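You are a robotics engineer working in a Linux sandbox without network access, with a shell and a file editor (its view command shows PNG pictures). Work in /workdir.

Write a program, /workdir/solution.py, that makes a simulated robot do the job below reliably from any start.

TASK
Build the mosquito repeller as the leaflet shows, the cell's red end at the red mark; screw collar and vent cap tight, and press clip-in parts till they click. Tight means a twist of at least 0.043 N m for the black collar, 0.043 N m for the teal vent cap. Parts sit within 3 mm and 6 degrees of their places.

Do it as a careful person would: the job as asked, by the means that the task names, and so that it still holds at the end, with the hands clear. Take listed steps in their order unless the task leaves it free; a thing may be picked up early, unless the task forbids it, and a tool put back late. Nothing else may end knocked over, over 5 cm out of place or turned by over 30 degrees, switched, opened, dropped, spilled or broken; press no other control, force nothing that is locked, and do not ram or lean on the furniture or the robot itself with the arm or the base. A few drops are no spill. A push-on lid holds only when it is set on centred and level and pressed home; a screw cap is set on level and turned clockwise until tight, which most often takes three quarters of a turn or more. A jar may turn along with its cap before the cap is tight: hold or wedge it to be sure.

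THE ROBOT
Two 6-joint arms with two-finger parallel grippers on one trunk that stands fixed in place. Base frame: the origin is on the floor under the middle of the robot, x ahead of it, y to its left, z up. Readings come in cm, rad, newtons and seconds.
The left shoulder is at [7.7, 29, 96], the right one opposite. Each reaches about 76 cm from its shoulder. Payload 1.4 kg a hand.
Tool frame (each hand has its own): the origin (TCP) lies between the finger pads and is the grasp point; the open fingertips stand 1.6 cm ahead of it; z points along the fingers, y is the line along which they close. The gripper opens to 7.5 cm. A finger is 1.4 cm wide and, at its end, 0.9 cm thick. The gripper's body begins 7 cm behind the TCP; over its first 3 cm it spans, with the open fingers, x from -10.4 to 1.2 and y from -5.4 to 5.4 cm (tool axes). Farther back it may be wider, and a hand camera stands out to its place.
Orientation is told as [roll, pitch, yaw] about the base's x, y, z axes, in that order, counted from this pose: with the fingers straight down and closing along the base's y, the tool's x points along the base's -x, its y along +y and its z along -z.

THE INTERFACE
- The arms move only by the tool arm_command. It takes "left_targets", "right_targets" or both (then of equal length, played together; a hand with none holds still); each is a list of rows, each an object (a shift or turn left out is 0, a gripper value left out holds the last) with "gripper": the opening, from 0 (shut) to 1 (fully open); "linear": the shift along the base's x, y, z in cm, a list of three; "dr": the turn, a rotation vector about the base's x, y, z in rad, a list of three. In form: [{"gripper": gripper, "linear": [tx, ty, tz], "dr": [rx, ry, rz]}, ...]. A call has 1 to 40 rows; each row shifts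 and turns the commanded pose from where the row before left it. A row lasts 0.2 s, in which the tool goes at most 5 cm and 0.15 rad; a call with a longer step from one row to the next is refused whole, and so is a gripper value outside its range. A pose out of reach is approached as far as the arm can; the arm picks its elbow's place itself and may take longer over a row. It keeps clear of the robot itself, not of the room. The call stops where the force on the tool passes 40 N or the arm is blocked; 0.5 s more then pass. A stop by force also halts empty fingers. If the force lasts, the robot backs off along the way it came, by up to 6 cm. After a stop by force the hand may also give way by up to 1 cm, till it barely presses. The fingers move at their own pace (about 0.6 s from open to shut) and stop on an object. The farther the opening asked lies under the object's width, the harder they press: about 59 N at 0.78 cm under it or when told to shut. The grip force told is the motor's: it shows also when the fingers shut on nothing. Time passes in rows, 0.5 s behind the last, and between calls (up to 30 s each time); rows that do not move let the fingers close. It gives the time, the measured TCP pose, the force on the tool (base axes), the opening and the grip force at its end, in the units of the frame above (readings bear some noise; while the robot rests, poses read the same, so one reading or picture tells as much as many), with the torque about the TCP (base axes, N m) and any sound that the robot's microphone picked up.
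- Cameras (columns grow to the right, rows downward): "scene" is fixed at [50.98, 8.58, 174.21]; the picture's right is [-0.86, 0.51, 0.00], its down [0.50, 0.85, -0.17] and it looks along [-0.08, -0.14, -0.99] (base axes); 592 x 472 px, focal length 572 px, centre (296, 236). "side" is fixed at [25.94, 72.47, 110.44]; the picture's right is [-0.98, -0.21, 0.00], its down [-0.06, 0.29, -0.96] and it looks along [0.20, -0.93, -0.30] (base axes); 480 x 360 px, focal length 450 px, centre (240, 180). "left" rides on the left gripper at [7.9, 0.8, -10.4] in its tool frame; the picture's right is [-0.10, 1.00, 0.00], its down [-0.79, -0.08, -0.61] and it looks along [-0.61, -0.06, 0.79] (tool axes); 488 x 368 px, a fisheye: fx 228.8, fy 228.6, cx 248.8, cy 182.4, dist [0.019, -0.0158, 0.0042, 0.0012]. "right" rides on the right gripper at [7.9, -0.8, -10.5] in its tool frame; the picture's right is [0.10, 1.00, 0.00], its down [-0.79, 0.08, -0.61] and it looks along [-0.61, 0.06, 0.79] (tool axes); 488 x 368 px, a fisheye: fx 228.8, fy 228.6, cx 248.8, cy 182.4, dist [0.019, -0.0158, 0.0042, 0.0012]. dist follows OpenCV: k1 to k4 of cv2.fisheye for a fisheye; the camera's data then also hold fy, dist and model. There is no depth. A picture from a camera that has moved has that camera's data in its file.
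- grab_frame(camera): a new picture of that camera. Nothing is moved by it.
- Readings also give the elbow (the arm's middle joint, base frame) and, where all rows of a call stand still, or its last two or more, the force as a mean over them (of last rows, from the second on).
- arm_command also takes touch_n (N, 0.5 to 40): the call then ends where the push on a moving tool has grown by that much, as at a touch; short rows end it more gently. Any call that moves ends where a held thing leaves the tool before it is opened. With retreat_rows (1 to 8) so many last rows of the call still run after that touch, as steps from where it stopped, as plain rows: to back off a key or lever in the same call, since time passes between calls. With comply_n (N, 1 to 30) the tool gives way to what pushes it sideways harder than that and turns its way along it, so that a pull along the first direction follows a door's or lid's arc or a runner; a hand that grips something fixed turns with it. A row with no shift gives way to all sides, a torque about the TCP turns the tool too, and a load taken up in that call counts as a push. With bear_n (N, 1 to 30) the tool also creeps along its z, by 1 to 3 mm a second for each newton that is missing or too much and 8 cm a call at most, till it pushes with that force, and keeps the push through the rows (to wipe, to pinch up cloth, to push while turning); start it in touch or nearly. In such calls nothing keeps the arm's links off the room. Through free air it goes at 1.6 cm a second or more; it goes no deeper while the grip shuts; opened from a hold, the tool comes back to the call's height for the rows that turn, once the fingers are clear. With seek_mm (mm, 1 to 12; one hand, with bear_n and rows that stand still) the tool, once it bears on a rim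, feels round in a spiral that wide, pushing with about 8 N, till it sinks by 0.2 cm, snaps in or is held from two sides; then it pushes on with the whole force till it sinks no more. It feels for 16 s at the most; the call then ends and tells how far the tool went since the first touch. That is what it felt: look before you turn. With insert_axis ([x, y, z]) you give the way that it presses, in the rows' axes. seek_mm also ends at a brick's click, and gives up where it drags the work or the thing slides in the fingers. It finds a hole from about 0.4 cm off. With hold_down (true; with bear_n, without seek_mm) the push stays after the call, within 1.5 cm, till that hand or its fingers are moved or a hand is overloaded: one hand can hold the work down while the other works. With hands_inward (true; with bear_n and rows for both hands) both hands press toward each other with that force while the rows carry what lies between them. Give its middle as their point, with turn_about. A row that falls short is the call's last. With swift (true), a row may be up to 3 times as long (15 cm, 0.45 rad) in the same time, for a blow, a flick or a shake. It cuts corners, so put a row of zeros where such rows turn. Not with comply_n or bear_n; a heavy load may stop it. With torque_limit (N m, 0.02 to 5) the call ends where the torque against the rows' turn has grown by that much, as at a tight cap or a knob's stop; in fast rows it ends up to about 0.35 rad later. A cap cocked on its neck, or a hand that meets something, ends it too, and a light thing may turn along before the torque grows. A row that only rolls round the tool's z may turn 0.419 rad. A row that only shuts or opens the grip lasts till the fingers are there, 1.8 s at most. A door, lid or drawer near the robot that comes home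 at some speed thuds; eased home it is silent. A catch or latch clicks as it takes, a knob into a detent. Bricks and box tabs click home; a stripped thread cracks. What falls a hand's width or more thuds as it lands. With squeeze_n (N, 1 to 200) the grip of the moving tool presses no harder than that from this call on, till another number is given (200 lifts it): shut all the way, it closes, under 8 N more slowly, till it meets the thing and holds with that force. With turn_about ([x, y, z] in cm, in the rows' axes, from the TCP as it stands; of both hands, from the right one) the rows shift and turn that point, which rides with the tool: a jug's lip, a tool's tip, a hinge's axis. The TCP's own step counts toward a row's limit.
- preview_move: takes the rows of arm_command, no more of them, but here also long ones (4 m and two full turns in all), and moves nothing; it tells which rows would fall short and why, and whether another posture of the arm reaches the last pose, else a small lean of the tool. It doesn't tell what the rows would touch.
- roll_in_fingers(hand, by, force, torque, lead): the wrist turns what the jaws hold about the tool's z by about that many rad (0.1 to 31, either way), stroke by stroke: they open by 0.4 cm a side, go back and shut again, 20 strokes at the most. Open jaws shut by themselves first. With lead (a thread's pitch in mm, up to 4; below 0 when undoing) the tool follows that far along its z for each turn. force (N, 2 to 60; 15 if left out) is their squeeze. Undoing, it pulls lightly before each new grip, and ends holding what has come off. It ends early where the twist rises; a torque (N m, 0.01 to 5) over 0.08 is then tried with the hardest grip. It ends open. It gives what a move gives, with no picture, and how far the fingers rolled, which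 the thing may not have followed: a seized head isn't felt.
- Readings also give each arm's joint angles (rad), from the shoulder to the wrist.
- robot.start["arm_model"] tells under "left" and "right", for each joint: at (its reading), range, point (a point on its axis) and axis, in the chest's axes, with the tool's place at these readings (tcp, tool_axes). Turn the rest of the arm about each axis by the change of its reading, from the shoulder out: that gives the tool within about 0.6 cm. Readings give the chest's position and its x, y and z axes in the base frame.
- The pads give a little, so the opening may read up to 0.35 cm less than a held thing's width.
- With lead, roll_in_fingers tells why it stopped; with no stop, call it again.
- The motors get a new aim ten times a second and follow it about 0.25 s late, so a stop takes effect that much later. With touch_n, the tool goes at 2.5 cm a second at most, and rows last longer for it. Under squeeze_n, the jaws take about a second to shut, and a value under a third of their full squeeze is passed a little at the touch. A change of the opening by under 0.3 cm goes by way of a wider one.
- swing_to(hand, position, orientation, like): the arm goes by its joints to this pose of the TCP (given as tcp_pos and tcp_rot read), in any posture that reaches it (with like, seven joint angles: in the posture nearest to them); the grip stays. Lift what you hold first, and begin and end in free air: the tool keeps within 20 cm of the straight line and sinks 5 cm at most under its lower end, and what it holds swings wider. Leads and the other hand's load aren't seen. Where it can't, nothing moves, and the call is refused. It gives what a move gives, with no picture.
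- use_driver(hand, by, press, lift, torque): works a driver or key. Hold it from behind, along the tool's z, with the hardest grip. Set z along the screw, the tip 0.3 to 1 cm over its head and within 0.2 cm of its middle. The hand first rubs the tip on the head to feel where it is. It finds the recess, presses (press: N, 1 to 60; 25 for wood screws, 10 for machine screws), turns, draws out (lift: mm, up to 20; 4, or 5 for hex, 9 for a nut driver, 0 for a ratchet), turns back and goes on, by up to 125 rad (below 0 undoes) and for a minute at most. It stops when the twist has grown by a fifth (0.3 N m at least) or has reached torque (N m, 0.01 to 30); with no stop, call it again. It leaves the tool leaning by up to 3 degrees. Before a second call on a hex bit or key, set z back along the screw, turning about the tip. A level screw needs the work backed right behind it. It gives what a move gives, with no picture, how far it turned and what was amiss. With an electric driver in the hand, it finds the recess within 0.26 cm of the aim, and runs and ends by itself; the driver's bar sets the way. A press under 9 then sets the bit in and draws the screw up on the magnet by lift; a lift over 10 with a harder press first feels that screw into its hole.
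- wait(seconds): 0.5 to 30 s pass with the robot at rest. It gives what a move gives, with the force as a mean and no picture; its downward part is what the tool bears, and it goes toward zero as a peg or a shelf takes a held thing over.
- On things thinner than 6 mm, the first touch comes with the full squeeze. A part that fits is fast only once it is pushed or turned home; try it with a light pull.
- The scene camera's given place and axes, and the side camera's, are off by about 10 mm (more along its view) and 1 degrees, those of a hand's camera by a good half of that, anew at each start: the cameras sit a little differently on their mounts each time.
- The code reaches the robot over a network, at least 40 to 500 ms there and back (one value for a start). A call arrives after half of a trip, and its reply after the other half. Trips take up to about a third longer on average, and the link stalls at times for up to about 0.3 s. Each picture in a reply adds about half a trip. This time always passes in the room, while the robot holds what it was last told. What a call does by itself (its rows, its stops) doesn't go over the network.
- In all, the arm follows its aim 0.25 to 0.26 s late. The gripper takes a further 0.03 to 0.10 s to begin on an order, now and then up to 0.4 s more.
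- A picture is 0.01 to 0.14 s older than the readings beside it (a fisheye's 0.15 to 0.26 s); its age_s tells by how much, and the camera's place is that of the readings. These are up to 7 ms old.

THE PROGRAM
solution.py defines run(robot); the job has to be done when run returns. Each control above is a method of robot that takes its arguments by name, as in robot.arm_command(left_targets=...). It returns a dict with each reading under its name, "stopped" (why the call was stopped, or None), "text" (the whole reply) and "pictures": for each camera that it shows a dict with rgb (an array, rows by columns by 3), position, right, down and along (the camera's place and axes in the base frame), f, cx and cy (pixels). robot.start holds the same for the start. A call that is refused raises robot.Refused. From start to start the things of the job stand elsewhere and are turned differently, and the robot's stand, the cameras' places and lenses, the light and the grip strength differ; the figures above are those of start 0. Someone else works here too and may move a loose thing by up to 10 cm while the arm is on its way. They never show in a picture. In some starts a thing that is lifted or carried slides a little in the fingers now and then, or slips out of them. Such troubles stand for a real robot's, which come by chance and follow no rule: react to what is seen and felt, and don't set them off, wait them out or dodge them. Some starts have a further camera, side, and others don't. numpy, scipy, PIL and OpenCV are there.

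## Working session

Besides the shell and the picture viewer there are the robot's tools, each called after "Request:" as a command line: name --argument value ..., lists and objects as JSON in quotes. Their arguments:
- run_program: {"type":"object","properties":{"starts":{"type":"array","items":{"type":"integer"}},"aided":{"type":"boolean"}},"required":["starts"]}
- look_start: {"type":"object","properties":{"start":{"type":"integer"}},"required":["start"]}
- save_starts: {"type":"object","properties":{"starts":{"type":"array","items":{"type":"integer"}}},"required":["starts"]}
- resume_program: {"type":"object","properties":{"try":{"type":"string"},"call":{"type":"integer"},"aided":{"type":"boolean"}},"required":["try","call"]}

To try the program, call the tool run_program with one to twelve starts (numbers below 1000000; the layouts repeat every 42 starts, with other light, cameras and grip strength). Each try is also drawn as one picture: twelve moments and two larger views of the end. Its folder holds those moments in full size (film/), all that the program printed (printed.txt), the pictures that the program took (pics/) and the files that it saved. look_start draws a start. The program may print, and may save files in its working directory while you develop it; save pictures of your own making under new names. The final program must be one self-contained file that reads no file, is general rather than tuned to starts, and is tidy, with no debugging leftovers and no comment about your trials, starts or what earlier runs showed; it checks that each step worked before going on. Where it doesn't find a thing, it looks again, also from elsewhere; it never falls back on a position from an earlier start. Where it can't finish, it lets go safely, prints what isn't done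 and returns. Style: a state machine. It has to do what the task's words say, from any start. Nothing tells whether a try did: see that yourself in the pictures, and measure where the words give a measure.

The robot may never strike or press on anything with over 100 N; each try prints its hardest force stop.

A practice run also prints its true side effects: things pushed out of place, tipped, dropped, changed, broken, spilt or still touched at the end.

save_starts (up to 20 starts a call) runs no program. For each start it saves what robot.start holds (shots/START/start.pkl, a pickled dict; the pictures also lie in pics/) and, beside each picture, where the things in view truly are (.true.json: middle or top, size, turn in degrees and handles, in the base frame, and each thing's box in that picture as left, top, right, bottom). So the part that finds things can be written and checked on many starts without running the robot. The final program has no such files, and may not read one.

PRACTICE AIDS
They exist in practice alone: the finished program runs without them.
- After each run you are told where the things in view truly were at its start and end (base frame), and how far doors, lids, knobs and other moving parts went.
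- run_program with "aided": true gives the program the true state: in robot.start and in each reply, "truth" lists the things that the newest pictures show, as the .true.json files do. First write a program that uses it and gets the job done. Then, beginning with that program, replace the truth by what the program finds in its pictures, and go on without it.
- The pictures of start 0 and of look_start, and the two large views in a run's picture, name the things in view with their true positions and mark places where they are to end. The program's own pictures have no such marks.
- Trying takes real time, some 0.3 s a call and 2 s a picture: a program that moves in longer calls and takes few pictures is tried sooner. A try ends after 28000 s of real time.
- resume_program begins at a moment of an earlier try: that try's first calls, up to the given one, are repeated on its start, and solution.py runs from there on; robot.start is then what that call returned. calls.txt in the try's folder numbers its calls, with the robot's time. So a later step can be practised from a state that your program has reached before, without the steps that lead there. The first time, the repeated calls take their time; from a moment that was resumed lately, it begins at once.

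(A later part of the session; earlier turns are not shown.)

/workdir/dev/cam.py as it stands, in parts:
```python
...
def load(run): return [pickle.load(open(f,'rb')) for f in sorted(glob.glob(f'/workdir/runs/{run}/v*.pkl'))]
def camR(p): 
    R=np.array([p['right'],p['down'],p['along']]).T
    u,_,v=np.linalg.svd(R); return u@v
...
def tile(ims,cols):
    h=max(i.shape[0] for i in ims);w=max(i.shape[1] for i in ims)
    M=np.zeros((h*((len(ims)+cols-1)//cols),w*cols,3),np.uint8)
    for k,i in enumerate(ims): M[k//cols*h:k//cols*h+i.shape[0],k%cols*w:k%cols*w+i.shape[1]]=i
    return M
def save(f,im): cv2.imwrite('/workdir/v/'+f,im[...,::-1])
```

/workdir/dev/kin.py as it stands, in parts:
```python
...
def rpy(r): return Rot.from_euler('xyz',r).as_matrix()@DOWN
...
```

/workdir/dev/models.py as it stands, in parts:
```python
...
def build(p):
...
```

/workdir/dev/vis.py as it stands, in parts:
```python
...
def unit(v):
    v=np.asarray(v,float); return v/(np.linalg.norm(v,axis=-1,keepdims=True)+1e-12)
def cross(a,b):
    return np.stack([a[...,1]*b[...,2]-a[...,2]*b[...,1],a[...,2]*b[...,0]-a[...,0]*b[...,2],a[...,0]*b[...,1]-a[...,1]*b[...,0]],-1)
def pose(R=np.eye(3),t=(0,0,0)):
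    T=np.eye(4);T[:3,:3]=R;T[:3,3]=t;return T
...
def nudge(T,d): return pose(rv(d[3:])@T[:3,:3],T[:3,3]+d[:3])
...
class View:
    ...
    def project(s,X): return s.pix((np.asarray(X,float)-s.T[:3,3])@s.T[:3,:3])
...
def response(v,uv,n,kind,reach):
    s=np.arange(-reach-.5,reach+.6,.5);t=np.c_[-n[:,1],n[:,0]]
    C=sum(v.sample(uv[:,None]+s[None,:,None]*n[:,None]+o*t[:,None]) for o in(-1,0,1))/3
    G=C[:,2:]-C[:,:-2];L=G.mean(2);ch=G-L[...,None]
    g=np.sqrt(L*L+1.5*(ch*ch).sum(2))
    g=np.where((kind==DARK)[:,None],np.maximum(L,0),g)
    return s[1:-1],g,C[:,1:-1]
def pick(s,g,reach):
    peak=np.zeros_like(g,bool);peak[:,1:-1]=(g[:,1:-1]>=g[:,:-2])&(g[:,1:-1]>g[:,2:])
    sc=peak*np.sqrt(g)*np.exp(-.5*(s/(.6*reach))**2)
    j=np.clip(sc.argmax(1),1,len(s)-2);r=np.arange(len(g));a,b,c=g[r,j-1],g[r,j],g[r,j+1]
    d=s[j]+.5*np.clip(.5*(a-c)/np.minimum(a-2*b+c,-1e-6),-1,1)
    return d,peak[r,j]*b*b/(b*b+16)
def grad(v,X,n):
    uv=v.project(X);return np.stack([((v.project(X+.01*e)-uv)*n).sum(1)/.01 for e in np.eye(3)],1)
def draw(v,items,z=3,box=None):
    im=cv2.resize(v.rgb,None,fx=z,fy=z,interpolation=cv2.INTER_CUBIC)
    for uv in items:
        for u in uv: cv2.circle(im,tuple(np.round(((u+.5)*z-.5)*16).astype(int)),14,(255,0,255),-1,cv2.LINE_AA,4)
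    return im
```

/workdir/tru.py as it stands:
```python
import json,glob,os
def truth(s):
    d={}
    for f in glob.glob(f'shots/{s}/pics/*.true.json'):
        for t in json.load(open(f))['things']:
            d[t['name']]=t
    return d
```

View /workdir/v/a.png

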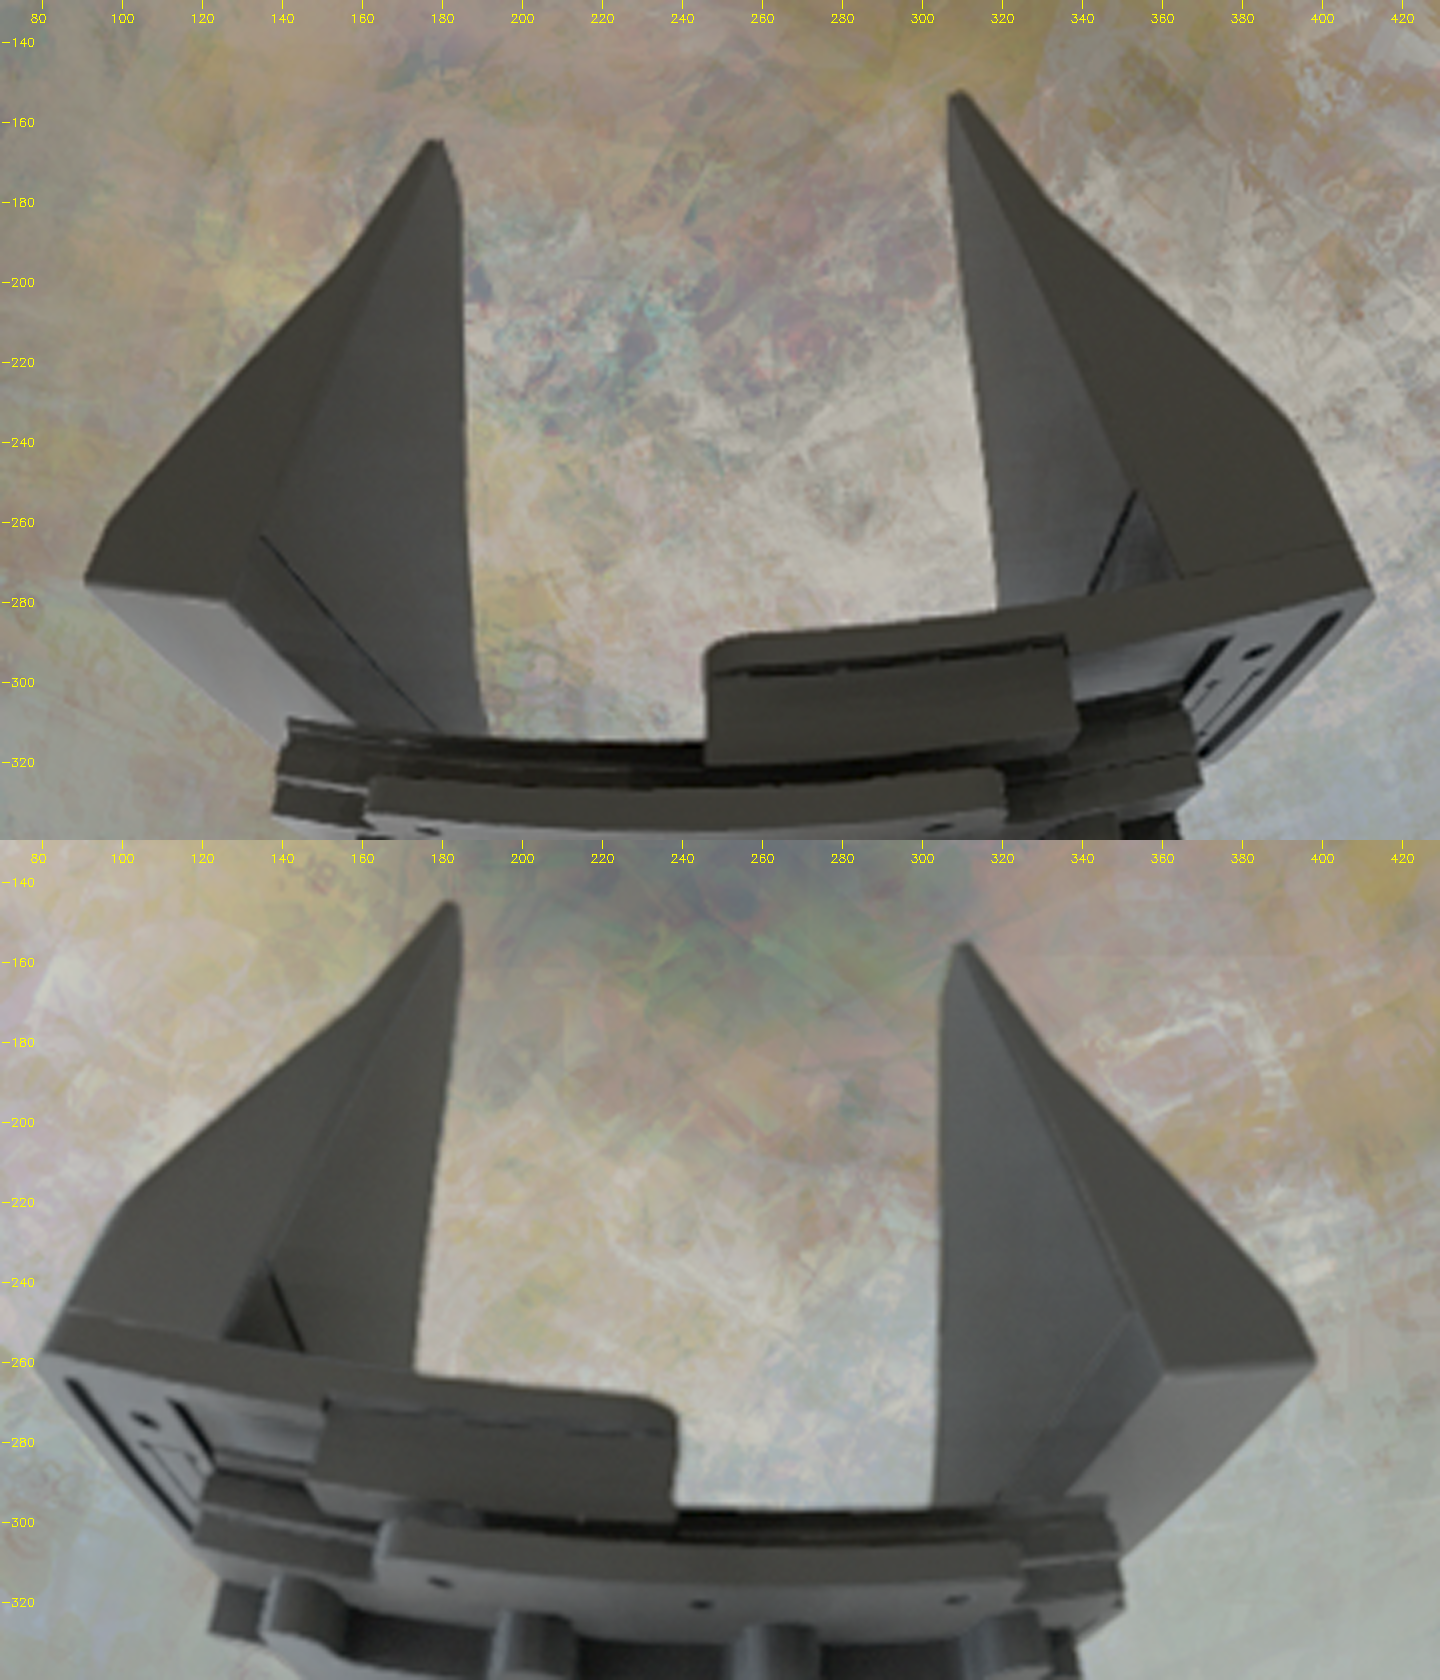

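```bash
cd /workdir/dev; cat > fing.py <<'E'
from loc import *
from kin import rpy
import pickle,json
np.set_printoptions(precision=2,suppress=True,linewidth=190)
def tool_cam(p,st,h):
    v=View(p);return inv(pose(rpy(st[h+'_tcp_rot']),st[h+'_tcp_pos']))@v.told
S=[pickle.load(open(f'/workdir/shots/{i}/start.pkl','rb')) for i in range(48)]
MOUNT={}
for h in('left','right'):
    A=np.array([tool_cam(s['pictures'][h],s,h) for s in S]);m=A.mean(0);u,_,v=np.linalg.svd(m[:3,:3]);MOUNT[h]=pose(u@v,m[:3,3])
    if __name__=='__main__': print(h,m.round(4).tolist(),A[:,:3,3].std(0))
FP=dict(xf=.65,xg=.8,zt=1.6,t0=.25,t1=.65,z1=-.6,t2=1.6,z2=-4.5,t3=1.75,z3=-5.7,xb0=-.55,i0=0.,xb1=-1.5,zb1=.2,i1=0.,xb2=-6.,zb2=-4.,i2=.2,rx=.3,rz=-7.3)
def pts(P,w):
    g=type('G',(),P);xf=lambda z:g.xf+(g.xg-g.xf)*(1.6-z)/7
    chain=np.array([(g.xb2,g.i2,g.zb2),(g.xb1,g.i1,g.zb1),(g.xb0,g.i0,g.zt),(g.xf,g.i0,g.zt),(g.xf,g.t0,g.zt),(xf(g.z1),g.t1,g.z1),(xf(g.z2),g.t2,g.z2),(xf(g.z3),g.t3,g.z3),(xf(g.z3)-2,g.t3,g.z3)])
    X=[];T=[]
    for sg in(1,-1):
        C=(chain+[0,w/2,0])*[1,sg,1]
        for a,b,n in zip(C[:-1],C[1:],(22,8,5,3,14,22,8,0)):
            if not n: continue
            u=(np.arange(n)+.8)/(n+.6);X.append(a+u[:,None]*(b-a));T.append(np.tile(unit(b-a)*sg,(n,1)))
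    return np.vstack(X),np.vstack(T)
def meas(v,P,reach):
    X,T=pts(P,v.w);uv=v.project(X);t=unit(v.project(X+.01*T)-uv);n=np.c_[t[:,1],-t[:,0]]
    if n[45,0]<0: n=-n
    s,g,C=response(v,uv,n,np.full(len(X),DARK),reach);d,w=pick(s,g,reach)
    w=w*(uv[:,1]<262+0*d)
    return X,uv,n,d,w
if __name__=='__main__':
    groups=[]
    for s in S:
        for h in MOUNT:
            v=View(s['pictures'][h]);v.w=s[h+'_gripper_width'];v.h=h;groups.append([v])
    for run in('007_start4','007_start6'):
        G=[]
        for p in load(run)[2:5]: v=View(p);v.w=p['state']['left_gripper_width'];v.h='left';G.append(v)
        groups.append(G)
    for run in('006_start7','006_start49'):
        W=load(run)
        for h,r in(('left',W[2:12:2]),('right',W[24:34:2])):
            G=[]
            for p in r: v=View(p);v.w=p['state'][h+'_gripper_width'];v.h=h;G.append(v)
            groups.append(G)
    P=dict(FP);free=list(P);rng=np.random.default_rng(0)
    for G in groups:
        best=(-1,)
        for tr in range(25):
            T=nudge(MOUNT[G[0].h],np.r_[rng.normal(size=3)*.4,0,0,0]);v=G[0];v.T=T
            for reach in(10,7,4,3):
                X,uv,n,d,w=meas(v,P,reach);Gd=grad(v,X,n);J=-Gd;sc=(w*np.exp(-.5*d*d)).sum();w=w/(1+(d/(.25*reach))**2)
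                v.T=nudge(v.T,np.r_[np.linalg.solve(J.T@(J*w[:,None])+np.eye(3)*5,J.T@(w*d)),0,0,0])
            if sc>best[0]: best=(sc,v.T)
        for v in G: v.T=best[1]
    for reach in(6,5,4,4,3,3,3,2,2,2,2,2):
        n=len(free);N=n+6*len(groups);H=np.zeros((N,N));b=np.zeros(N);R=[]
        for j,f in enumerate(free):
            sg=.003 if f=='zt' else .5;H[j,j]+=1/sg**2;b[j]-=(P[f]-FP[f])/sg**2
        for a,G in enumerate(groups):
            c=np.r_[np.arange(n),n+6*a+np.arange(6)];L=np.diag(1/np.array([.35]*3+[.006]*3)**2);H[np.ix_(c[n:],c[n:])]+=L;b[c[n:]]-=L@gap(G[0].T,MOUNT[G[0].h])
            for v in G:
                X,uv,nn,d,w=meas(v,P,reach);Gd=grad(v,X,nn);v.sc=(w*np.exp(-2*d*d)).sum()
                if reach<4 and v.sc<40: continue
                J=np.c_[np.array([((pts({**P,f:P[f]+.002},v.w)[0]-X)*Gd).sum(1)/.002 for f in free]).T,-Gd,-cross(X-v.T[:3,3],Gd)]
                R.append(d[w>.5]);w=w/(1+(d/(.2*reach))**2)/.4**2;H[np.ix_(c,c)]+=J.T@(J*w[:,None]);b[c]+=J.T@(w*d)
        x=np.linalg.solve(H,b)
        for j,f in enumerate(free): P[f]+=x[j]
        for a,G in enumerate(groups):
            for v in G: v.T=nudge(v.T,x[n+6*a:n+6*a+6])
    print(np.median(np.abs(np.concatenate(R))),{k:round(float(v),3) for k,v in P.items()})
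    E=np.array([gap(G[0].T,MOUNT[G[0].h]) for G in groups]);ok=np.array([G[0].sc>40 for G in groups]);print(ok.mean(),E[ok].mean(0),E[ok].std(0)*[1,1,1,57,57,57])
    for G in groups[-4:]: e=gap(inv(MOUNT[G[0].h])@G[0].T,np.eye(4));print(G[0].h,e[:3],np.degrees(e[3:]))
    json.dump(P,open('fing.json','w'))
    save('a.png',tile([draw(v,[v.project(pts(P,v.w)[0])],3)[360:900,200:1300] for v in(groups[-1][0],groups[-5][2])],1))
E
time python3 fing.py
```

```text
left [[-0.0974, -0.787, -0.6092, 7.9118], [0.9952, -0.0769, -0.0598, 0.784], [0.0002, -0.6122, 0.7907, -10.5598], [0.0, 0.0, 0.0, 1.0]] [0.08 0.08 0.02]
right [[0.0974, -0.787, -0.6092, 7.9203], [0.9952, 0.077, 0.0596, -0.7692], [0.0, -0.6121, 0.7908, -10.4998], [0.0, 0.0, 0.0, 1.0]] [0.06 0.05 0.04]
0.10351652652025223 {'xf': 0.547, 'xg': 0.765, 'zt': 1.6, 't0': 0.312, 't1': 0.744, 'z1': -1.195, 't2': 2.163, 'z2': -4.886, 't3': 2.31, 'z3': -5.54, 'xb0': -0.542, 'i0': 0.036, 'xb1': -1.791, 'zb1': 0.064, 'i1': 0.013, 'xb2': -5.638, 'zb2': -4.361, 'i2': 0.261, 'rx': 0.3, 'rz': -7.3}
1.0 [ 0.    0.01  0.02 -0.    0.   -0.  ] [0.43 0.3  0.58 0.27 0.32 0.28]
left [ 0.3  -0.28  0.91] [-0.39 -0.02  0.41]
right [-0.    0.41  0.57] [0.08 0.42 0.17]
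left [ 0.18 -0.17  0.29] [ 0.14 -0.05  0.39]
right [ 0.19 -0.09 -1.05] [-0.25 -0.   -0.43]
real	1m12.519s
user	1m10.009s
sys	0m1.451s
```

View /workdir/v/a.png

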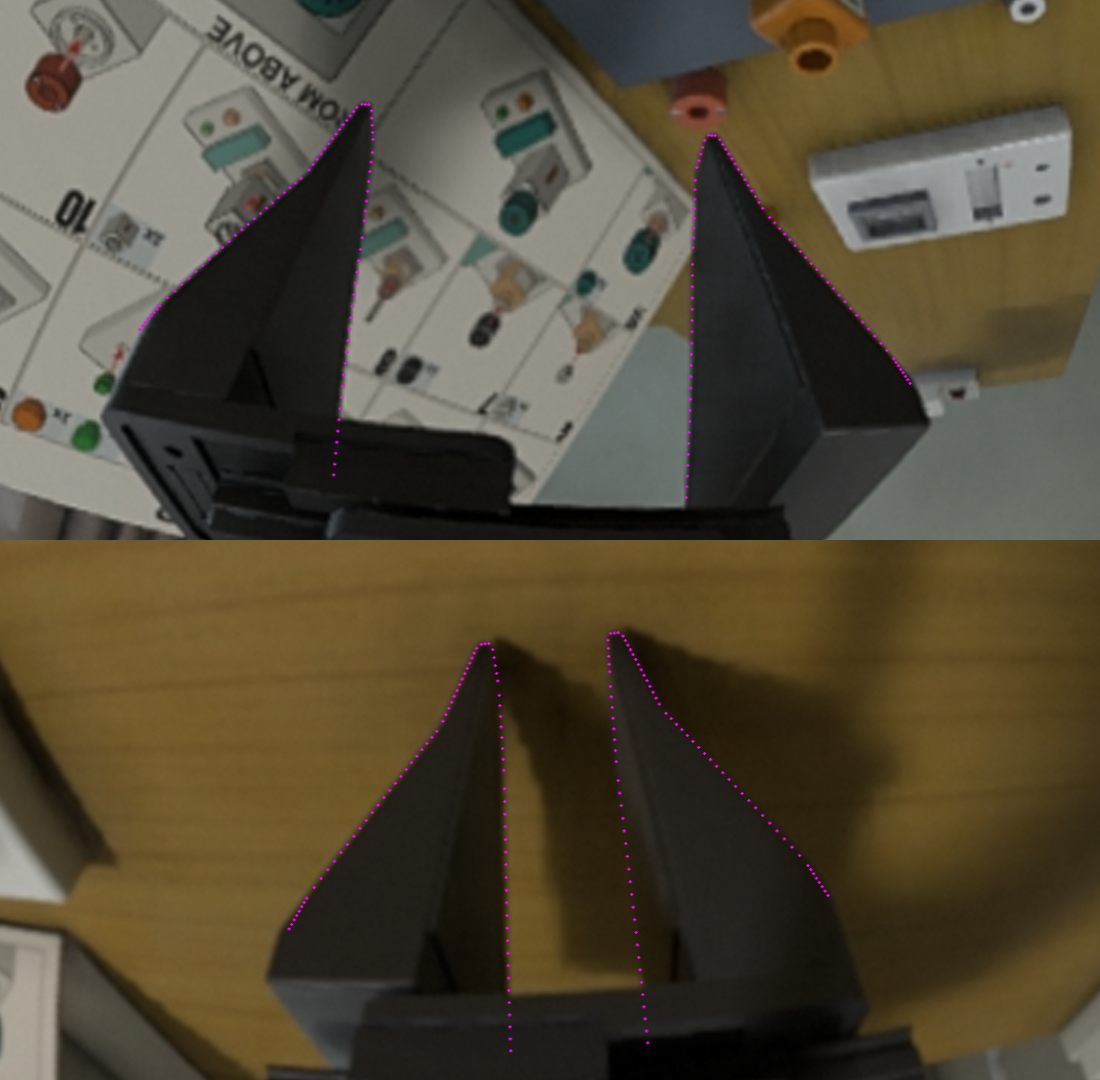

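```bash
cd /workdir
mkdir -p src; cat > src/a_geometry.py <<'E'
"""Builds the mosquito repeller.

Lengths are in cm and angles in rad; a pose is a 4 x 4 matrix in the base frame.
The hand cameras locate themselves and the parts by fitting edge models, a planner picks
grips (standing parts up or passing them between the hands where needed), and a state
machine takes the parts through the leaflet's steps, checking each before the next.
"""
from dataclasses import dataclass, field

import cv2
import numpy as np
from scipy.spatial.transform import Rotation

cv2.setNumThreads(1)

# ---------------------------------------------------------------- geometry

EX, EY, EZ = np.eye(3)
DOWN = np.diag([-1.0, 1.0, -1.0])
TABLE = 75.0
norm = np.linalg.norm


def unit(v):
    v = np.asarray(v, float)
    return v / (np.sqrt((v * v).sum(-1, keepdims=True)) + 1e-12)


def cross(a, b):
    return a[..., [1, 2, 0]] * b[..., [2, 0, 1]] - a[..., [2, 0, 1]] * b[..., [1, 2, 0]]


def rotation(vector):
    return cv2.Rodrigues(np.asarray(vector, float))[0]


def rotation_vector(R):
    return Rotation.from_matrix(R).as_rotvec()


def about(axis, angle):
    """Rotation matrices about a coordinate axis (0, 1, 2), for any array of angles."""
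    angle = np.asarray(angle, float)
    i, j = (axis + 1) % 3, (axis + 2) % 3
    R = np.zeros(angle.shape + (3, 3))
    R[..., axis, axis] = 1
    R[..., i, i] = R[..., j, j] = np.cos(angle)
    R[..., j, i] = np.sin(angle)
    R[..., i, j] = -np.sin(angle)
    return R


def pose(R=np.eye(3), t=(0, 0, 0)):
    R, t = np.asarray(R, float), np.asarray(t, float)
    T = np.zeros(np.broadcast_shapes(R.shape[:-2], t.shape[:-1]) + (4, 4))
    T[..., :3, :3], T[..., :3, 3], T[..., 3, 3] = R, t, 1
    return T


def inverse(T):
    R = np.swapaxes(T[..., :3, :3], -1, -2)
    return pose(R, -(R @ T[..., :3, 3:])[..., 0])


def apply(T, X):
    return np.asarray(X, float) @ T[:3, :3].T + T[:3, 3]


def shifted(T, d):
    T = T.copy()
    T[..., :3, 3] += d
    return T


def nudged(T, d):
    """T shifted by d[:3] and turned about its own origin by d[3:]."""
    return pose(rotation(d[3:]) @ T[:3, :3], T[:3, 3] + d[:3])


def gap(A, B):
    """The nudge that takes B to A."""
    return np.r_[A[:3, 3] - B[:3, 3], rotation_vector(A[:3, :3] @ B[:3, :3].T)]


def turn_onto(a, b):
    """The shortest rotation that takes direction a to direction b."""
    axis = cross(a, b)
    if norm(axis) < 1e-6:
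        axis = cross(a, EX if abs(a[0]) < 0.9 else EY) * 1e-6
    return rotation(unit(axis * 1e6) * np.arctan2(norm(cross(a, b)), a @ b))


def angle_between(a, b):
    return np.arccos(np.clip((a * b).sum(-1), -1, 1))


def wrap(angle, period=2 * np.pi):
    return (angle + period / 2) % period - period / 2


def lever(offset):
    """Turns a nudge about one point into the same motion about a point offset from it."""
    L = np.eye(6)
    L[:3, 3:] = cross(np.eye(3), np.asarray(offset, float)).T
    return L


def spread(*sigmas):
    return np.diag(np.square(sigmas).astype(float))


class Trouble(Exception):
    """A step did not work out; the state machine decides what to try next."""

E
cat > src/b_arm.py <<'E'

# ---------------------------------------------------------------- the arms

class Chain:
    """Closed-form kinematics. Joints: azimuth, shoulder, elbow, wrist pitch, wrist lean, roll."""

    REAL = [0, 1, 3, 4, 5, 6]
    ZERO = np.array([0, 0, 1, 1, 1, 0]) * np.pi / 2
    LEAST_ELBOW = -1.05

    def __init__(self, model, chest):
        point = np.array(model["point"])[self.REAL] + chest
        axis = np.array(model["axis"])[self.REAL]
        mirror = np.sign(axis[0, 2])
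        self.sign = np.array([mirror, 1, 1, 1, -mirror, -mirror])
        u = self.joints(model["at"])
        self.low, self.high = np.sort(self.joints(np.array(model["range"]).T), axis=0)
        self.low[2] = max(self.low[2], self.LEAST_ELBOW)
        self.base = point[0] * [1, 1, 0]
        wrist = point[5] + axis[5] * ((point[4] - point[5]) @ axis[5])
        links = np.diff([self.base, point[1], point[2], point[3], wrist], axis=0) @ about(2, u[0])
        pitches = np.r_[0, np.cumsum(u[1:4])]
        self.links = np.array([about(1, -a) @ v * [1, 0, 1] for a, v in zip(pitches, links)])
        self.hand = np.array(model["tool_axes"]) @ (model["tcp"] + chest - wrist) * [1, 0, 1]

    def joints(self, reading):
        return (np.asarray(reading)[..., self.REAL] - self.ZERO) * self.sign

    def frames(self, u):
        yaw = about(2, u[..., 0])
        pitches = np.cumsum(u[..., 1:4], -1)
        turns = [yaw] + [yaw @ about(1, pitches[..., k]) for k in range(3)]
        points = [self.base + 0 * yaw[..., 0]]
        for R, link in zip(turns, self.links):
            points.append(points[-1] + R @ link)
        R = turns[3] @ about(0, u[..., 4]) @ about(2, u[..., 5]) @ DOWN
        axes = [yaw[..., 2]] + [yaw[..., 1]] * 3 + [turns[3][..., 0], -R[..., 2]]
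        return pose(R, points[-1] + R @ self.hand), points + points[-1:], axes

    def forward(self, u):
        return self.frames(np.asarray(u))[0]

    def jacobian(self, u, at=None):
        T, points, axes = self.frames(u)
        axes = np.array(axes)
        at = T[:3, 3] if at is None else at
        return np.vstack([cross(axes, at - np.array(points)).T, axes.T])

    def solve(self, T):
        """Joints for tool poses, and how far they stay inside their limits (negative: no)."""
        R = T[..., :3, :3]
        wrist = T[..., :3, 3] - R @ self.hand - self.base
        yaw = np.arctan2(wrist[..., 1], wrist[..., 0])
        M = about(2, -yaw) @ R @ DOWN
        lean = -np.arcsin(np.clip(M[..., 1, 2], -1, 1))
        pitch = np.arctan2(M[..., 0, 2], M[..., 2, 2])
        roll = np.arctan2(M[..., 1, 0], M[..., 1, 1])
        last = about(1, pitch) @ self.links[3] + self.links[0]
        r = np.hypot(wrist[..., 0], wrist[..., 1]) - last[..., 0]
        z = wrist[..., 2] - last[..., 2]
        d, (a, b) = np.hypot(r, z), norm(self.links[1:3], axis=1)
        bends = np.arctan2(self.links[1:3, 0], self.links[1:3, 2])
        inner = lambda a, b: np.arccos(np.clip((a * a + d * d - b * b) / (2 * a * d), -1, 1))
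        upper = np.arctan2(r, z) - inner(a, b) - bends[0]
        fore = np.arctan2(r, z) + inner(b, a) - bends[1]
        u = np.stack([yaw, upper, fore - upper, pitch - fore, lean, roll], -1)
        return u, np.minimum(u - self.low, self.high - u).min(-1)


class Calibration:
    """Kalman filter on how the true arm differs from its readings.

    State: joint offsets, play, sag under weight, a shift of the base, and a local
    remainder that is forgotten as the arm moves on.
    """

    PLAY = np.array([0.003, 0.001, 0.001, 0.002, 0.003, 0.0045])
    LOCAL = np.array([0.003, 0.003, 0.004, 0.005, 0.004, 0.005])

    def __init__(self, chain):
        self.chain = chain
        self.x = np.r_[np.zeros(6), self.PLAY, np.zeros(12)]
        self.P = spread(*[0.025] * 6, *[0.0012] * 6, *[0.015] * 3, 1.0, 1.0, 0.5, *self.LOCAL)
        self.side = np.zeros(6)

    def follow(self, step):
        self.side = np.clip(self.side + step / (self.PLAY + 0.001), -1, 1)
        keep = np.exp(-np.abs(step[:5]).sum() / 0.8 - abs(step[5]) / 2)
        scale = np.r_[np.ones(18), [keep] * 6]
        self.x *= scale
        self.P *= np.outer(scale, scale)
        self.P[18:, 18:] += spread(*self.LOCAL) * (1 - keep ** 2) + 0.0002 ** 2 * np.eye(6)

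    def terms(self, u, side=None):
        """The matrix that takes the state to joint errors."""
        T, points, axes = self.chain.frames(u)
        sag = np.zeros((6, 3))
        weight = 0.7 * points[4] + 0.3 * T[:3, 3]
        for k in range(3):
            sag[k + 1, k] = cross(weight - points[k + 1], -EZ) @ axes[k + 1] / 30
        side = self.side if side is None else side
        return np.hstack([np.eye(6), -np.diag(side), sag, np.zeros((6, 3)), np.eye(6)])

    def true_pose(self, u, side=None):
        return shifted(self.chain.forward(u + self.terms(u, side) @ self.x), self.x[15:18])

    def sensitivity(self, u, at):
        F = self.chain.jacobian(u, at) @ self.terms(u)
        F[:3, 15:18] = np.eye(3)
        return F

    def joints_for(self, T, side=None):
        """The readings at which the tool truly has pose T."""
        u, _ = self.chain.solve(shifted(T, -self.x[15:18]))
        return u - self.terms(u - self.terms(u, side) @ self.x, side) @ self.x

    def solve(self, T):
        """Approximate readings and margins to the limits for many true poses."""
        u, _ = self.chain.solve(shifted(T, -self.x[15:18]))
        u = u - self.x[:6]
        return u, np.minimum(u - self.chain.low, self.chain.high - u).min(-1)

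    def learn(self, F, prior, change, posterior):
        gain = self.P @ F.T @ np.linalg.inv(prior)
        self.x += gain @ change
        self.P -= gain @ (prior - posterior) @ gain.T


class Arm:
    """Moves one arm in joint space, leading each joint by its friction."""

    OPEN = 7.5
    LEVER = np.array([40, 35, 35, 24, 17, 6.0])
    STIFFNESS = np.array([40, 40, 40, 10, 10, 10.0])

    def __init__(self, robot, name):
        self.robot, self.name = robot, name
        self.chain = Chain(robot.start["arm_model"][name], np.array(robot.start["chest position"]))
        self.cal = Calibration(self.chain)
        self.friction = np.array([[-7, -24, -14, -14, -11, -10], [7, 19, 13, 12, 11, 10]]) / 1000
        self.u, self.sounds = None, []
        self.read(robot.start)
        self.aim = self.u.copy()
        self.commanded = self.chain.forward(self.aim)
        self.heading = np.zeros(6)

    def read(self, reply):
        u = self.chain.joints(reply[self.name + "_joint angles"])
        J = self.chain.jacobian(u)[:3]
        miss = reply[self.name + "_tcp_pos"] - self.chain.forward(u)[:3, 3]
        self.observe(u + J.T @ np.linalg.solve(J @ J.T + 200 * np.eye(3), miss))
        self.width = reply[self.name + "_gripper_width"]
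        self.force = np.array(reply[self.name + "_ft_force"])
        self.sounds += [line for line in reply["text"].lower().splitlines()
                        if any(word in line for word in ("click", "thud", "crack"))]

    def observe(self, u):
        if self.u is not None:
            self.cal.follow(u - self.u)
        self.u = u

    @property
    def tool(self):
        return self.cal.true_pose(self.u)

    def send(self, aims, opening=None, **options):
        """Runs one row for each joint aim, adding rows wherever a step would be too long."""
        rows, last = [], self.commanded
        for aim in aims:
            aim = np.clip(aim, self.chain.low - [0, 0, 0.2, 0, 0, 0] + 0.005, self.chain.high - 0.005)
            d = gap(self.chain.forward(aim), last)
            n = int(max(norm(d[:3]) / 4.9, norm(d[3:]) / 0.147)) + 1
            rows += [d / n] * n
            last, self.aim = nudged(last, d), aim
        while rows:
            batch, rows = rows[:40], rows[40:]
            targets = [{"linear": d[:3].tolist(), "dr": d[3:].tolist()} for d in batch]
            if opening is not None:
                targets[0]["gripper"] = float(np.clip(opening / self.OPEN, 0, 1))
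            reply = self.robot.arm_command(**{self.name + "_targets": targets}, **options)
            self.read(reply)
            if reply["stopped"]:
                self.resync()
                raise Trouble(f"the {self.name} arm was stopped: {reply['stopped']}")
        self.commanded = last

    def resync(self):
        """After a stop the commanded pose is unknown; it is about where the arm stands."""
        self.aim, self.heading = self.u.copy(), np.zeros(6)
        self.commanded = self.chain.forward(self.aim)

    def lead(self, heading):
        return np.where(heading > 0, self.friction[1], -self.friction[0]) * heading

    def follow(self, path, opening=None, rest=1, **options):
        """Passes through the joint waypoints; rows are spaced as given."""
        aims, last = [], self.u
        for u in path:
            step = u - last
            self.heading = np.where(np.abs(step) * self.LEVER > 0.01, np.sign(step), self.heading)
            aims.append(u + self.lead(self.heading))
            last = u
        self.send(aims + aims[-1:] * rest, opening, **options)

    def note_friction(self, before):
        """Joints that have just slid show how far the aim must lead them."""
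        lag = self.aim - self.u
        for k in np.flatnonzero(((self.u - before) * self.heading > 0.002) & (lag * self.heading > 0)):
            row = int(self.heading[k] > 0)
            self.friction[row, k] += 0.35 * np.clip(lag[k] - self.friction[row, k], -0.008, 0.008)

    def step_to(self, u, rows=1):
        """One small correction; joints that are close enough keep their aim."""
        miss, before = u - self.u, self.u
        move = np.abs(miss) * self.LEVER > 0.015
        heading = np.where(move, np.sign(miss), self.heading)
        onward = self.aim + miss
        fresh = u + 0.85 * self.lead(heading)
        goal = np.where(heading != self.heading, fresh,
                        heading * np.maximum(heading * onward, heading * fresh))
        self.heading = heading
        self.send(np.linspace(self.aim, np.where(move, goal, self.aim), rows + 1)[1:])
        self.note_friction(before)

    def settle(self, T, point=(0, 0, 0), within=0.05, height=0.1, tilt=0.012, tries=5):
        """Servoes the tool to pose T, judged at a point of the tool. The wrist does the last bit."""
        target = apply(T, point)
        for _ in range(tries):
            at = apply(self.tool, point)
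            miss, turn = target - at, gap(T, self.tool)[3:]
            if norm(miss[:2]) < within and abs(miss[2]) < height and norm(turn) < tilt:
                return True
            J = self.chain.jacobian(self.u, at - self.cal.x[15:18])
            step = np.zeros(6)
            step[3:5] = np.linalg.solve(J[:2, 3:5], miss[:2])
            left = np.r_[miss, turn] - J @ step
            if abs(left[2]) > height or norm(left[3:]) > tilt:
                step = np.linalg.solve(J, np.r_[miss, turn])
            side = np.clip(self.cal.side + step / (self.cal.PLAY + 0.001), -1, 1)
            self.step_to(self.u + step + 0.7 * (side - self.cal.side) * self.cal.x[6:12])
        return norm((target - apply(self.tool, point))[:2]) < 2 * within

    def load(self, force, point=(0, 0, 0)):
        """The lead of the aim at which a point of the tool pushes with this force (N)."""
        J = self.chain.jacobian(self.u, apply(self.chain.forward(self.u), point))
        return J[:3].T @ force / 100 / self.STIFFNESS

    def grip(self, opening, **options):
        self.send([self.aim], opening, **options)

E
cat > dev/t4.py <<'E'
exec(open('/workdir/src/a_geometry.py').read()+open('/workdir/src/b_arm.py').read())
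import pickle
from cam import load,camR
np.set_printoptions(precision=4,suppress=True,linewidth=190)
class R: pass
r=R()
for run in('006_start7','006_start49'):
  r.start=pickle.load(open(f'/workdir/runs/{run}/start.pkl','rb'));W=load(run)
  for h,rg in(('left',W[:22]),('right',W[22:44])):
    a=Arm(r,h);c=a.chain;print(c.links.ravel(),c.hand,c.base);E=[];M=[]
    for p in rg:
        s=dict(p['state'],text='');a.read(s);T=c.forward(a.u);u,m=c.solve(T)
        T2=pose(Rotation.from_euler('xyz',s[h+'_tcp_rot']).as_matrix()@DOWN,s[h+'_tcp_pos'])
        E.append(np.r_[gap(T,T2),np.abs(u-a.u).max()]);m=inverse(T)@pose(camR(p),p['position']);M.append(np.r_[m[:3,3],rotation_vector(m[:3,:3])])
    print(np.abs(E).max(0),'\n mount',np.median(M,0),np.std(M,0))
E
cd dev; python3 t4.py; cd ..; cat > solution.py <<'E'
exec(open('/workdir/src/a_geometry.py').read()+open('/workdir/src/b_arm.py').read())
np.set_printoptions(precision=2,suppress=True,linewidth=190)
def run(robot):
    f=open('log.txt','w');P=lambda *a:print(*a,file=f,flush=True)
    a=Arm(robot,'left');c=a.chain;rng=np.random.default_rng(1);n=[0]
    send=a.send
    def cs(*x,**k): n[0]+=1;return send(*x,**k)
    a.send=cs
    def go(T,**k):
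        u=a.cal.joints_for(T);m=int(np.abs(u-a.u).max()/.1)+3;s=np.linspace(0,1,m+1)[1:];s=1-(1-s)**1.6
        b=a.u;a.follow(b+s[:,None]*(u-b),**k);a.note_friction(b)
    for i in range(10):
        T=pose(about(2,rng.uniform(-1,1))@DOWN,(rng.uniform(38,48),rng.uniform(30,40),rng.uniform(82,85)))
        go(T);e0=gap(T,a.tool)[:3]*10;n[0]=0;ok=a.settle(T,within=.04,tries=8);e1=gap(T,a.tool)[:3]*10;k=n[0]
        T=shifted(T,[0,0,-.6]);go(T,rest=0);e2=gap(T,a.tool)[:3]*10;n[0]=0;a.settle(T,within=.04,tries=8)
        P(i,'go',e0,'settled',k,e1,'down',e2,n[0],gap(T,a.tool)[:3]*10)
    P(a.friction*1000)
    for x,yaw in((36,0),(50,0),(44,1.4)):
        T=pose(about(2,yaw)@DOWN,(x,36,79));go(T,opening=0);go(shifted(T,[0,0,-2.6]));u0=a.u
        for F in(5,15,25,15):
            a.send(np.linspace(a.aim,u0+a.load(-EZ*F,(0,0,1.6)),4)[1:].tolist()+[u0+a.load(-EZ*F,(0,0,1.6))]*2)
            r=robot.wait(seconds=.5);a.read(r);J=c.jacobian(a.u,apply(c.forward(a.u),(0,0,1.6)));Fm=np.array(r['left_mean force'])
            P(x,F,'F',Fm,'tau',-J[:3].T@Fm/100,'d',(a.aim-a.u)*1000,'moved',gap(c.forward(a.u),c.forward(u0))*[10,10,10,57,57,57])
        go(shifted(T,[0,0,2]))
E
```

```text
[ 2.0014 -0.     96.     -0.002   0.     26.3994 24.4967 -0.      6.0028  0.005   0.     -7.4069] [ 4.407  -0.     16.6219] [ 5.99 30.    0.  ]
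[0.0104 0.0051 0.0052 0.0017 0.0012 0.0023 0.    ] 
 mount [  7.9902   0.823  -10.5982  -0.4965  -0.5477   1.6021] [0.0546 0.044  0.0227 0.0011 0.0008 0.0013]
[ 1.9991  0.     96.     -0.0024 -0.     26.394  24.5053 -0.      6.0083 -0.004  -0.     -7.4013] [ 4.3926  0.     16.6245] [  5.99 -30.     0.  ]
[0.0091 0.0048 0.0062 0.0019 0.0012 0.002  0.    ] 
 mount [  7.9745  -0.7442 -10.525   -0.5332  -0.4845   1.4156] [0.0326 0.0428 0.0157 0.0008 0.001  0.0013]
[ 2.0014 -0.     96.     -0.0007 -0.     26.3998 24.4986 -0.      6.     -0.0066  0.     -7.4011] [ 4.4    -0.     16.6235] [ 6.   29.99  0.  ]
[0.0071 0.0054 0.0076 0.0016 0.0017 0.0024 0.    ] 
 mount [  7.9079   0.6885 -10.5876  -0.4968  -0.5483   1.5995] [0.0626 0.0262 0.0211 0.001  0.001  0.0014]
[ 2.0035  0.     96.      0.0005 -0.     26.3995 24.5009 -0.      5.9971 -0.0017 -0.     -7.3947] [ 4.407   0.     16.6303] [  6.   -30.01   0.  ]
[0.0079 0.0073 0.0059 0.0025 0.0022 0.0017 0.    ] 
 mount [  7.9346  -0.8302 -10.5131  -0.5328  -0.4835   1.4136] [0.0609 0.0305 0.0184 0.0009 0.0015 0.0009]
```

Request:
run_program --starts '[4]'

```text
start 4: the program crashed; ended at 149 s after 113 calls; force stops 0; side effects: none; picture: runs/008_start4/film.png
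truly, at the start (base frame, cm): weighted heater foot middle [50.0, 11.3, 76.6], turned -90.0 degrees; green heater cell middle [54.8, -28.5, 77.1], turned -90.0 degrees; amber refill middle [43.3, -8.1, 79.1], turned 118.0 degrees; beige wick middle [56.0, -22.0, 79.4], turned -90.0 degrees; teal cell cover middle [48.8, -39.4, 75.9], turned -1.0 degrees; white wick holder middle [57.7, 6.4, 75.7], turned -56.0 degrees; black collar middle [44.9, -21.6, 77.5], turned -11.0 degrees; white heater shell middle [55.2, -8.8, 80.1], turned -101.0 degrees; brown heating ring middle [57.4, -0.5, 76.1], turned -170.0 degrees; teal vent cap middle [47.0, -1.4, 77.0], turned 7.0 degrees; orange button cap middle [41.3, -15.7, 76.6], turned -90.0 degrees; green lamp lens middle [36.7, -19.1, 75.8], turned -133.0 degrees; grey parts pad middle [48.8, -17.5, 75.7], turned -90.0 degrees; mosquito repeller leaflet middle [71.5, -8.0, 88.3], turned -90.0 degrees
truly, at the end (base frame, cm): weighted heater foot middle [50.0, 11.3, 76.6], turned -90.0 degrees; green heater cell middle [54.8, -28.5, 77.1], turned -90.0 degrees; amber refill middle [43.3, -8.1, 79.1], turned 118.0 degrees; beige wick middle [56.0, -22.0, 79.4], turned -90.0 degrees; teal cell cover middle [48.8, -39.4, 75.9], turned -1.0 degrees; white wick holder middle [57.7, 6.4, 75.7], turned -56.0 degrees; black collar middle [44.9, -21.6, 77.5], turned -11.0 degrees; white heater shell middle [55.2, -8.8, 80.1], turned -101.0 degrees; brown heating ring middle [57.4, -0.5, 76.1], turned -170.0 degrees; teal vent cap middle [47.0, -1.4, 77.0], turned 7.0 degrees; orange button cap middle [41.3, -15.7, 76.6], turned -90.0 degrees; green lamp lens middle [36.7, -19.1, 75.8], turned -133.0 degrees; grey parts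 pad middle [48.8, -17.5, 75.7], turned -90.0 degrees; mosquito repeller leaflet middle [71.5, -8.0, 88.3], turned -90.0 degrees
Traceback (most recent call last):
  File "solution.py", line 21, in run
    a.send(np.linspace(a.aim,u0+a.load(-EZ*F,(0,0,1.6)),4)[1:].tolist()+[u0+a.load(-EZ*F,(0,0,1.6))]*2)
    ~~~~~~^^^^^^^^^^^^^^^^^^^^^^^^^^^^^^^^^^^^^^^^^^^^^^^^^^^^^^^^^^^^^^^^^^^^^^^^^^^^^^^^^^^^^^^^^^^^^
  File "solution.py", line 7, in cs
    def cs(*x,**k): n[0]+=1;return send(*x,**k)
                                   ~~~~^^^^^^^^
  File "<string>", line 298, in send
<run_path>.Trouble: the left arm was stopped: stopped in row 4 (left hand): the arm was blocked (hand on something outside); the commanded pose is now the measured one
```

```bash
cd /workdir; cat runs/008_start4/log.txt
```

```text
0 go [ 1.22 -0.33 -0.11] settled 5 [ 0.1   0.11 -0.1 ] down [-1.24 -0.3  -2.34] 1 [ 0.18 -0.03  0.5 ]
1 go [0.14 0.84 2.41] settled 4 [-0.34 -0.08  0.32] down [-0.43 -0.26 -0.52] 1 [-0.24 -0.29 -0.42]
2 go [-0.36 -0.04 -0.16] settled 5 [-0.27  0.25 -0.04] down [0.52 0.62 0.26] 5 [-0.25 -0.11  0.44]
3 go [ 0.2  -0.26 -0.85] settled 0 [ 0.2  -0.26 -0.85] down [1.78 0.13 0.29] 1 [-0.17  0.28  0.62]
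4 go [0.26 0.33 1.  ] settled 4 [-0.03 -0.11  0.46] down [-0.47 -0.47 -1.13] 1 [ 0.18  0.06 -0.26]
5 go [0.52 2.62 1.35] settled 3 [-0.27 -0.   -0.74] down [-0.34 -0.09 -1.98] 1 [0.27 0.03 0.08]
6 go [ 0.99 -0.06  0.2 ] settled 4 [0.03 0.08 0.05] down [-0.78 -0.59 -0.83] 5 [-0.08 -0.21 -0.87]
7 go [-0.97 -1.28  0.56] settled 8 [ 0.34 -0.19  0.2 ] down [-1.47 -0.46 -2.34] 8 [2.05 0.51 1.25]
8 go [-0.    0.88  2.02] settled 2 [-0.27  0.14  0.08] down [-0.51 -0.24 -1.92] 8 [-0.98 -0.11  0.1 ]
9 go [ 1.82 -3.48  1.48] settled 8 [ 1.    0.37 -0.83] down [ 0.57  0.4  -0.5 ] 1 [ 0.11  0.29 -0.43]
[[ -4.88 -25.09 -16.16 -15.32  -9.67 -11.24]
 [  5.57  17.21  13.75  13.1   12.39   7.98]]
36 5 F [-0.08 -0.13  8.63] tau [ 0.03  2.41  1.12 -0.43 -0.04 -0.01] d [  2.48  33.83  17.51 -23.35  -3.42  -0.12] moved [ 0.17 -0.77 -0.33 -0.02  0.03 -0.14]
36 15 F [ 1.42  0.57 25.3 ] tau [-0.08  7.4   3.98 -0.85 -0.25  0.02] d [  1.23  99.67  46.83 -67.   -11.32   0.94] moved [-1.74 -0.56 -2.39 -0.04  0.34 -0.13]
36 25 F [ 3.26  0.78 39.48] tau [-0.04 11.62  6.36 -1.25 -0.33  0.02] d [   1.38  152.89   77.93 -118.71  -18.99    0.77] moved [-5.46 -1.25 -6.91 -0.21  1.35 -0.14]
36 15 F [ 0.03  0.24 25.08] tau [-0.07  7.07  3.35 -1.2  -0.23  0.01] d [  3.09  94.24  50.43 -80.92 -11.66   0.74] moved [-0.35 -0.87 -2.04 -0.04  0.38 -0.24]
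50 5 F [1.75 0.5  9.03] tau [-0.12  4.19  2.34  0.04 -0.1   0.02] d [ -0.81  50.89  23.69 -22.68  -3.86  -0.21] moved [-0.51  0.55 -0.86  0.07  0.13  0.05]
50 15 F [-0.35  0.55 25.81] tau [-0.26 10.77  4.77 -1.32 -0.23  0.02] d [ -1.07 149.44  66.92 -65.81  -9.    -0.27] moved [-2.54  0.44 -4.75  0.02  0.58  0.06]
```

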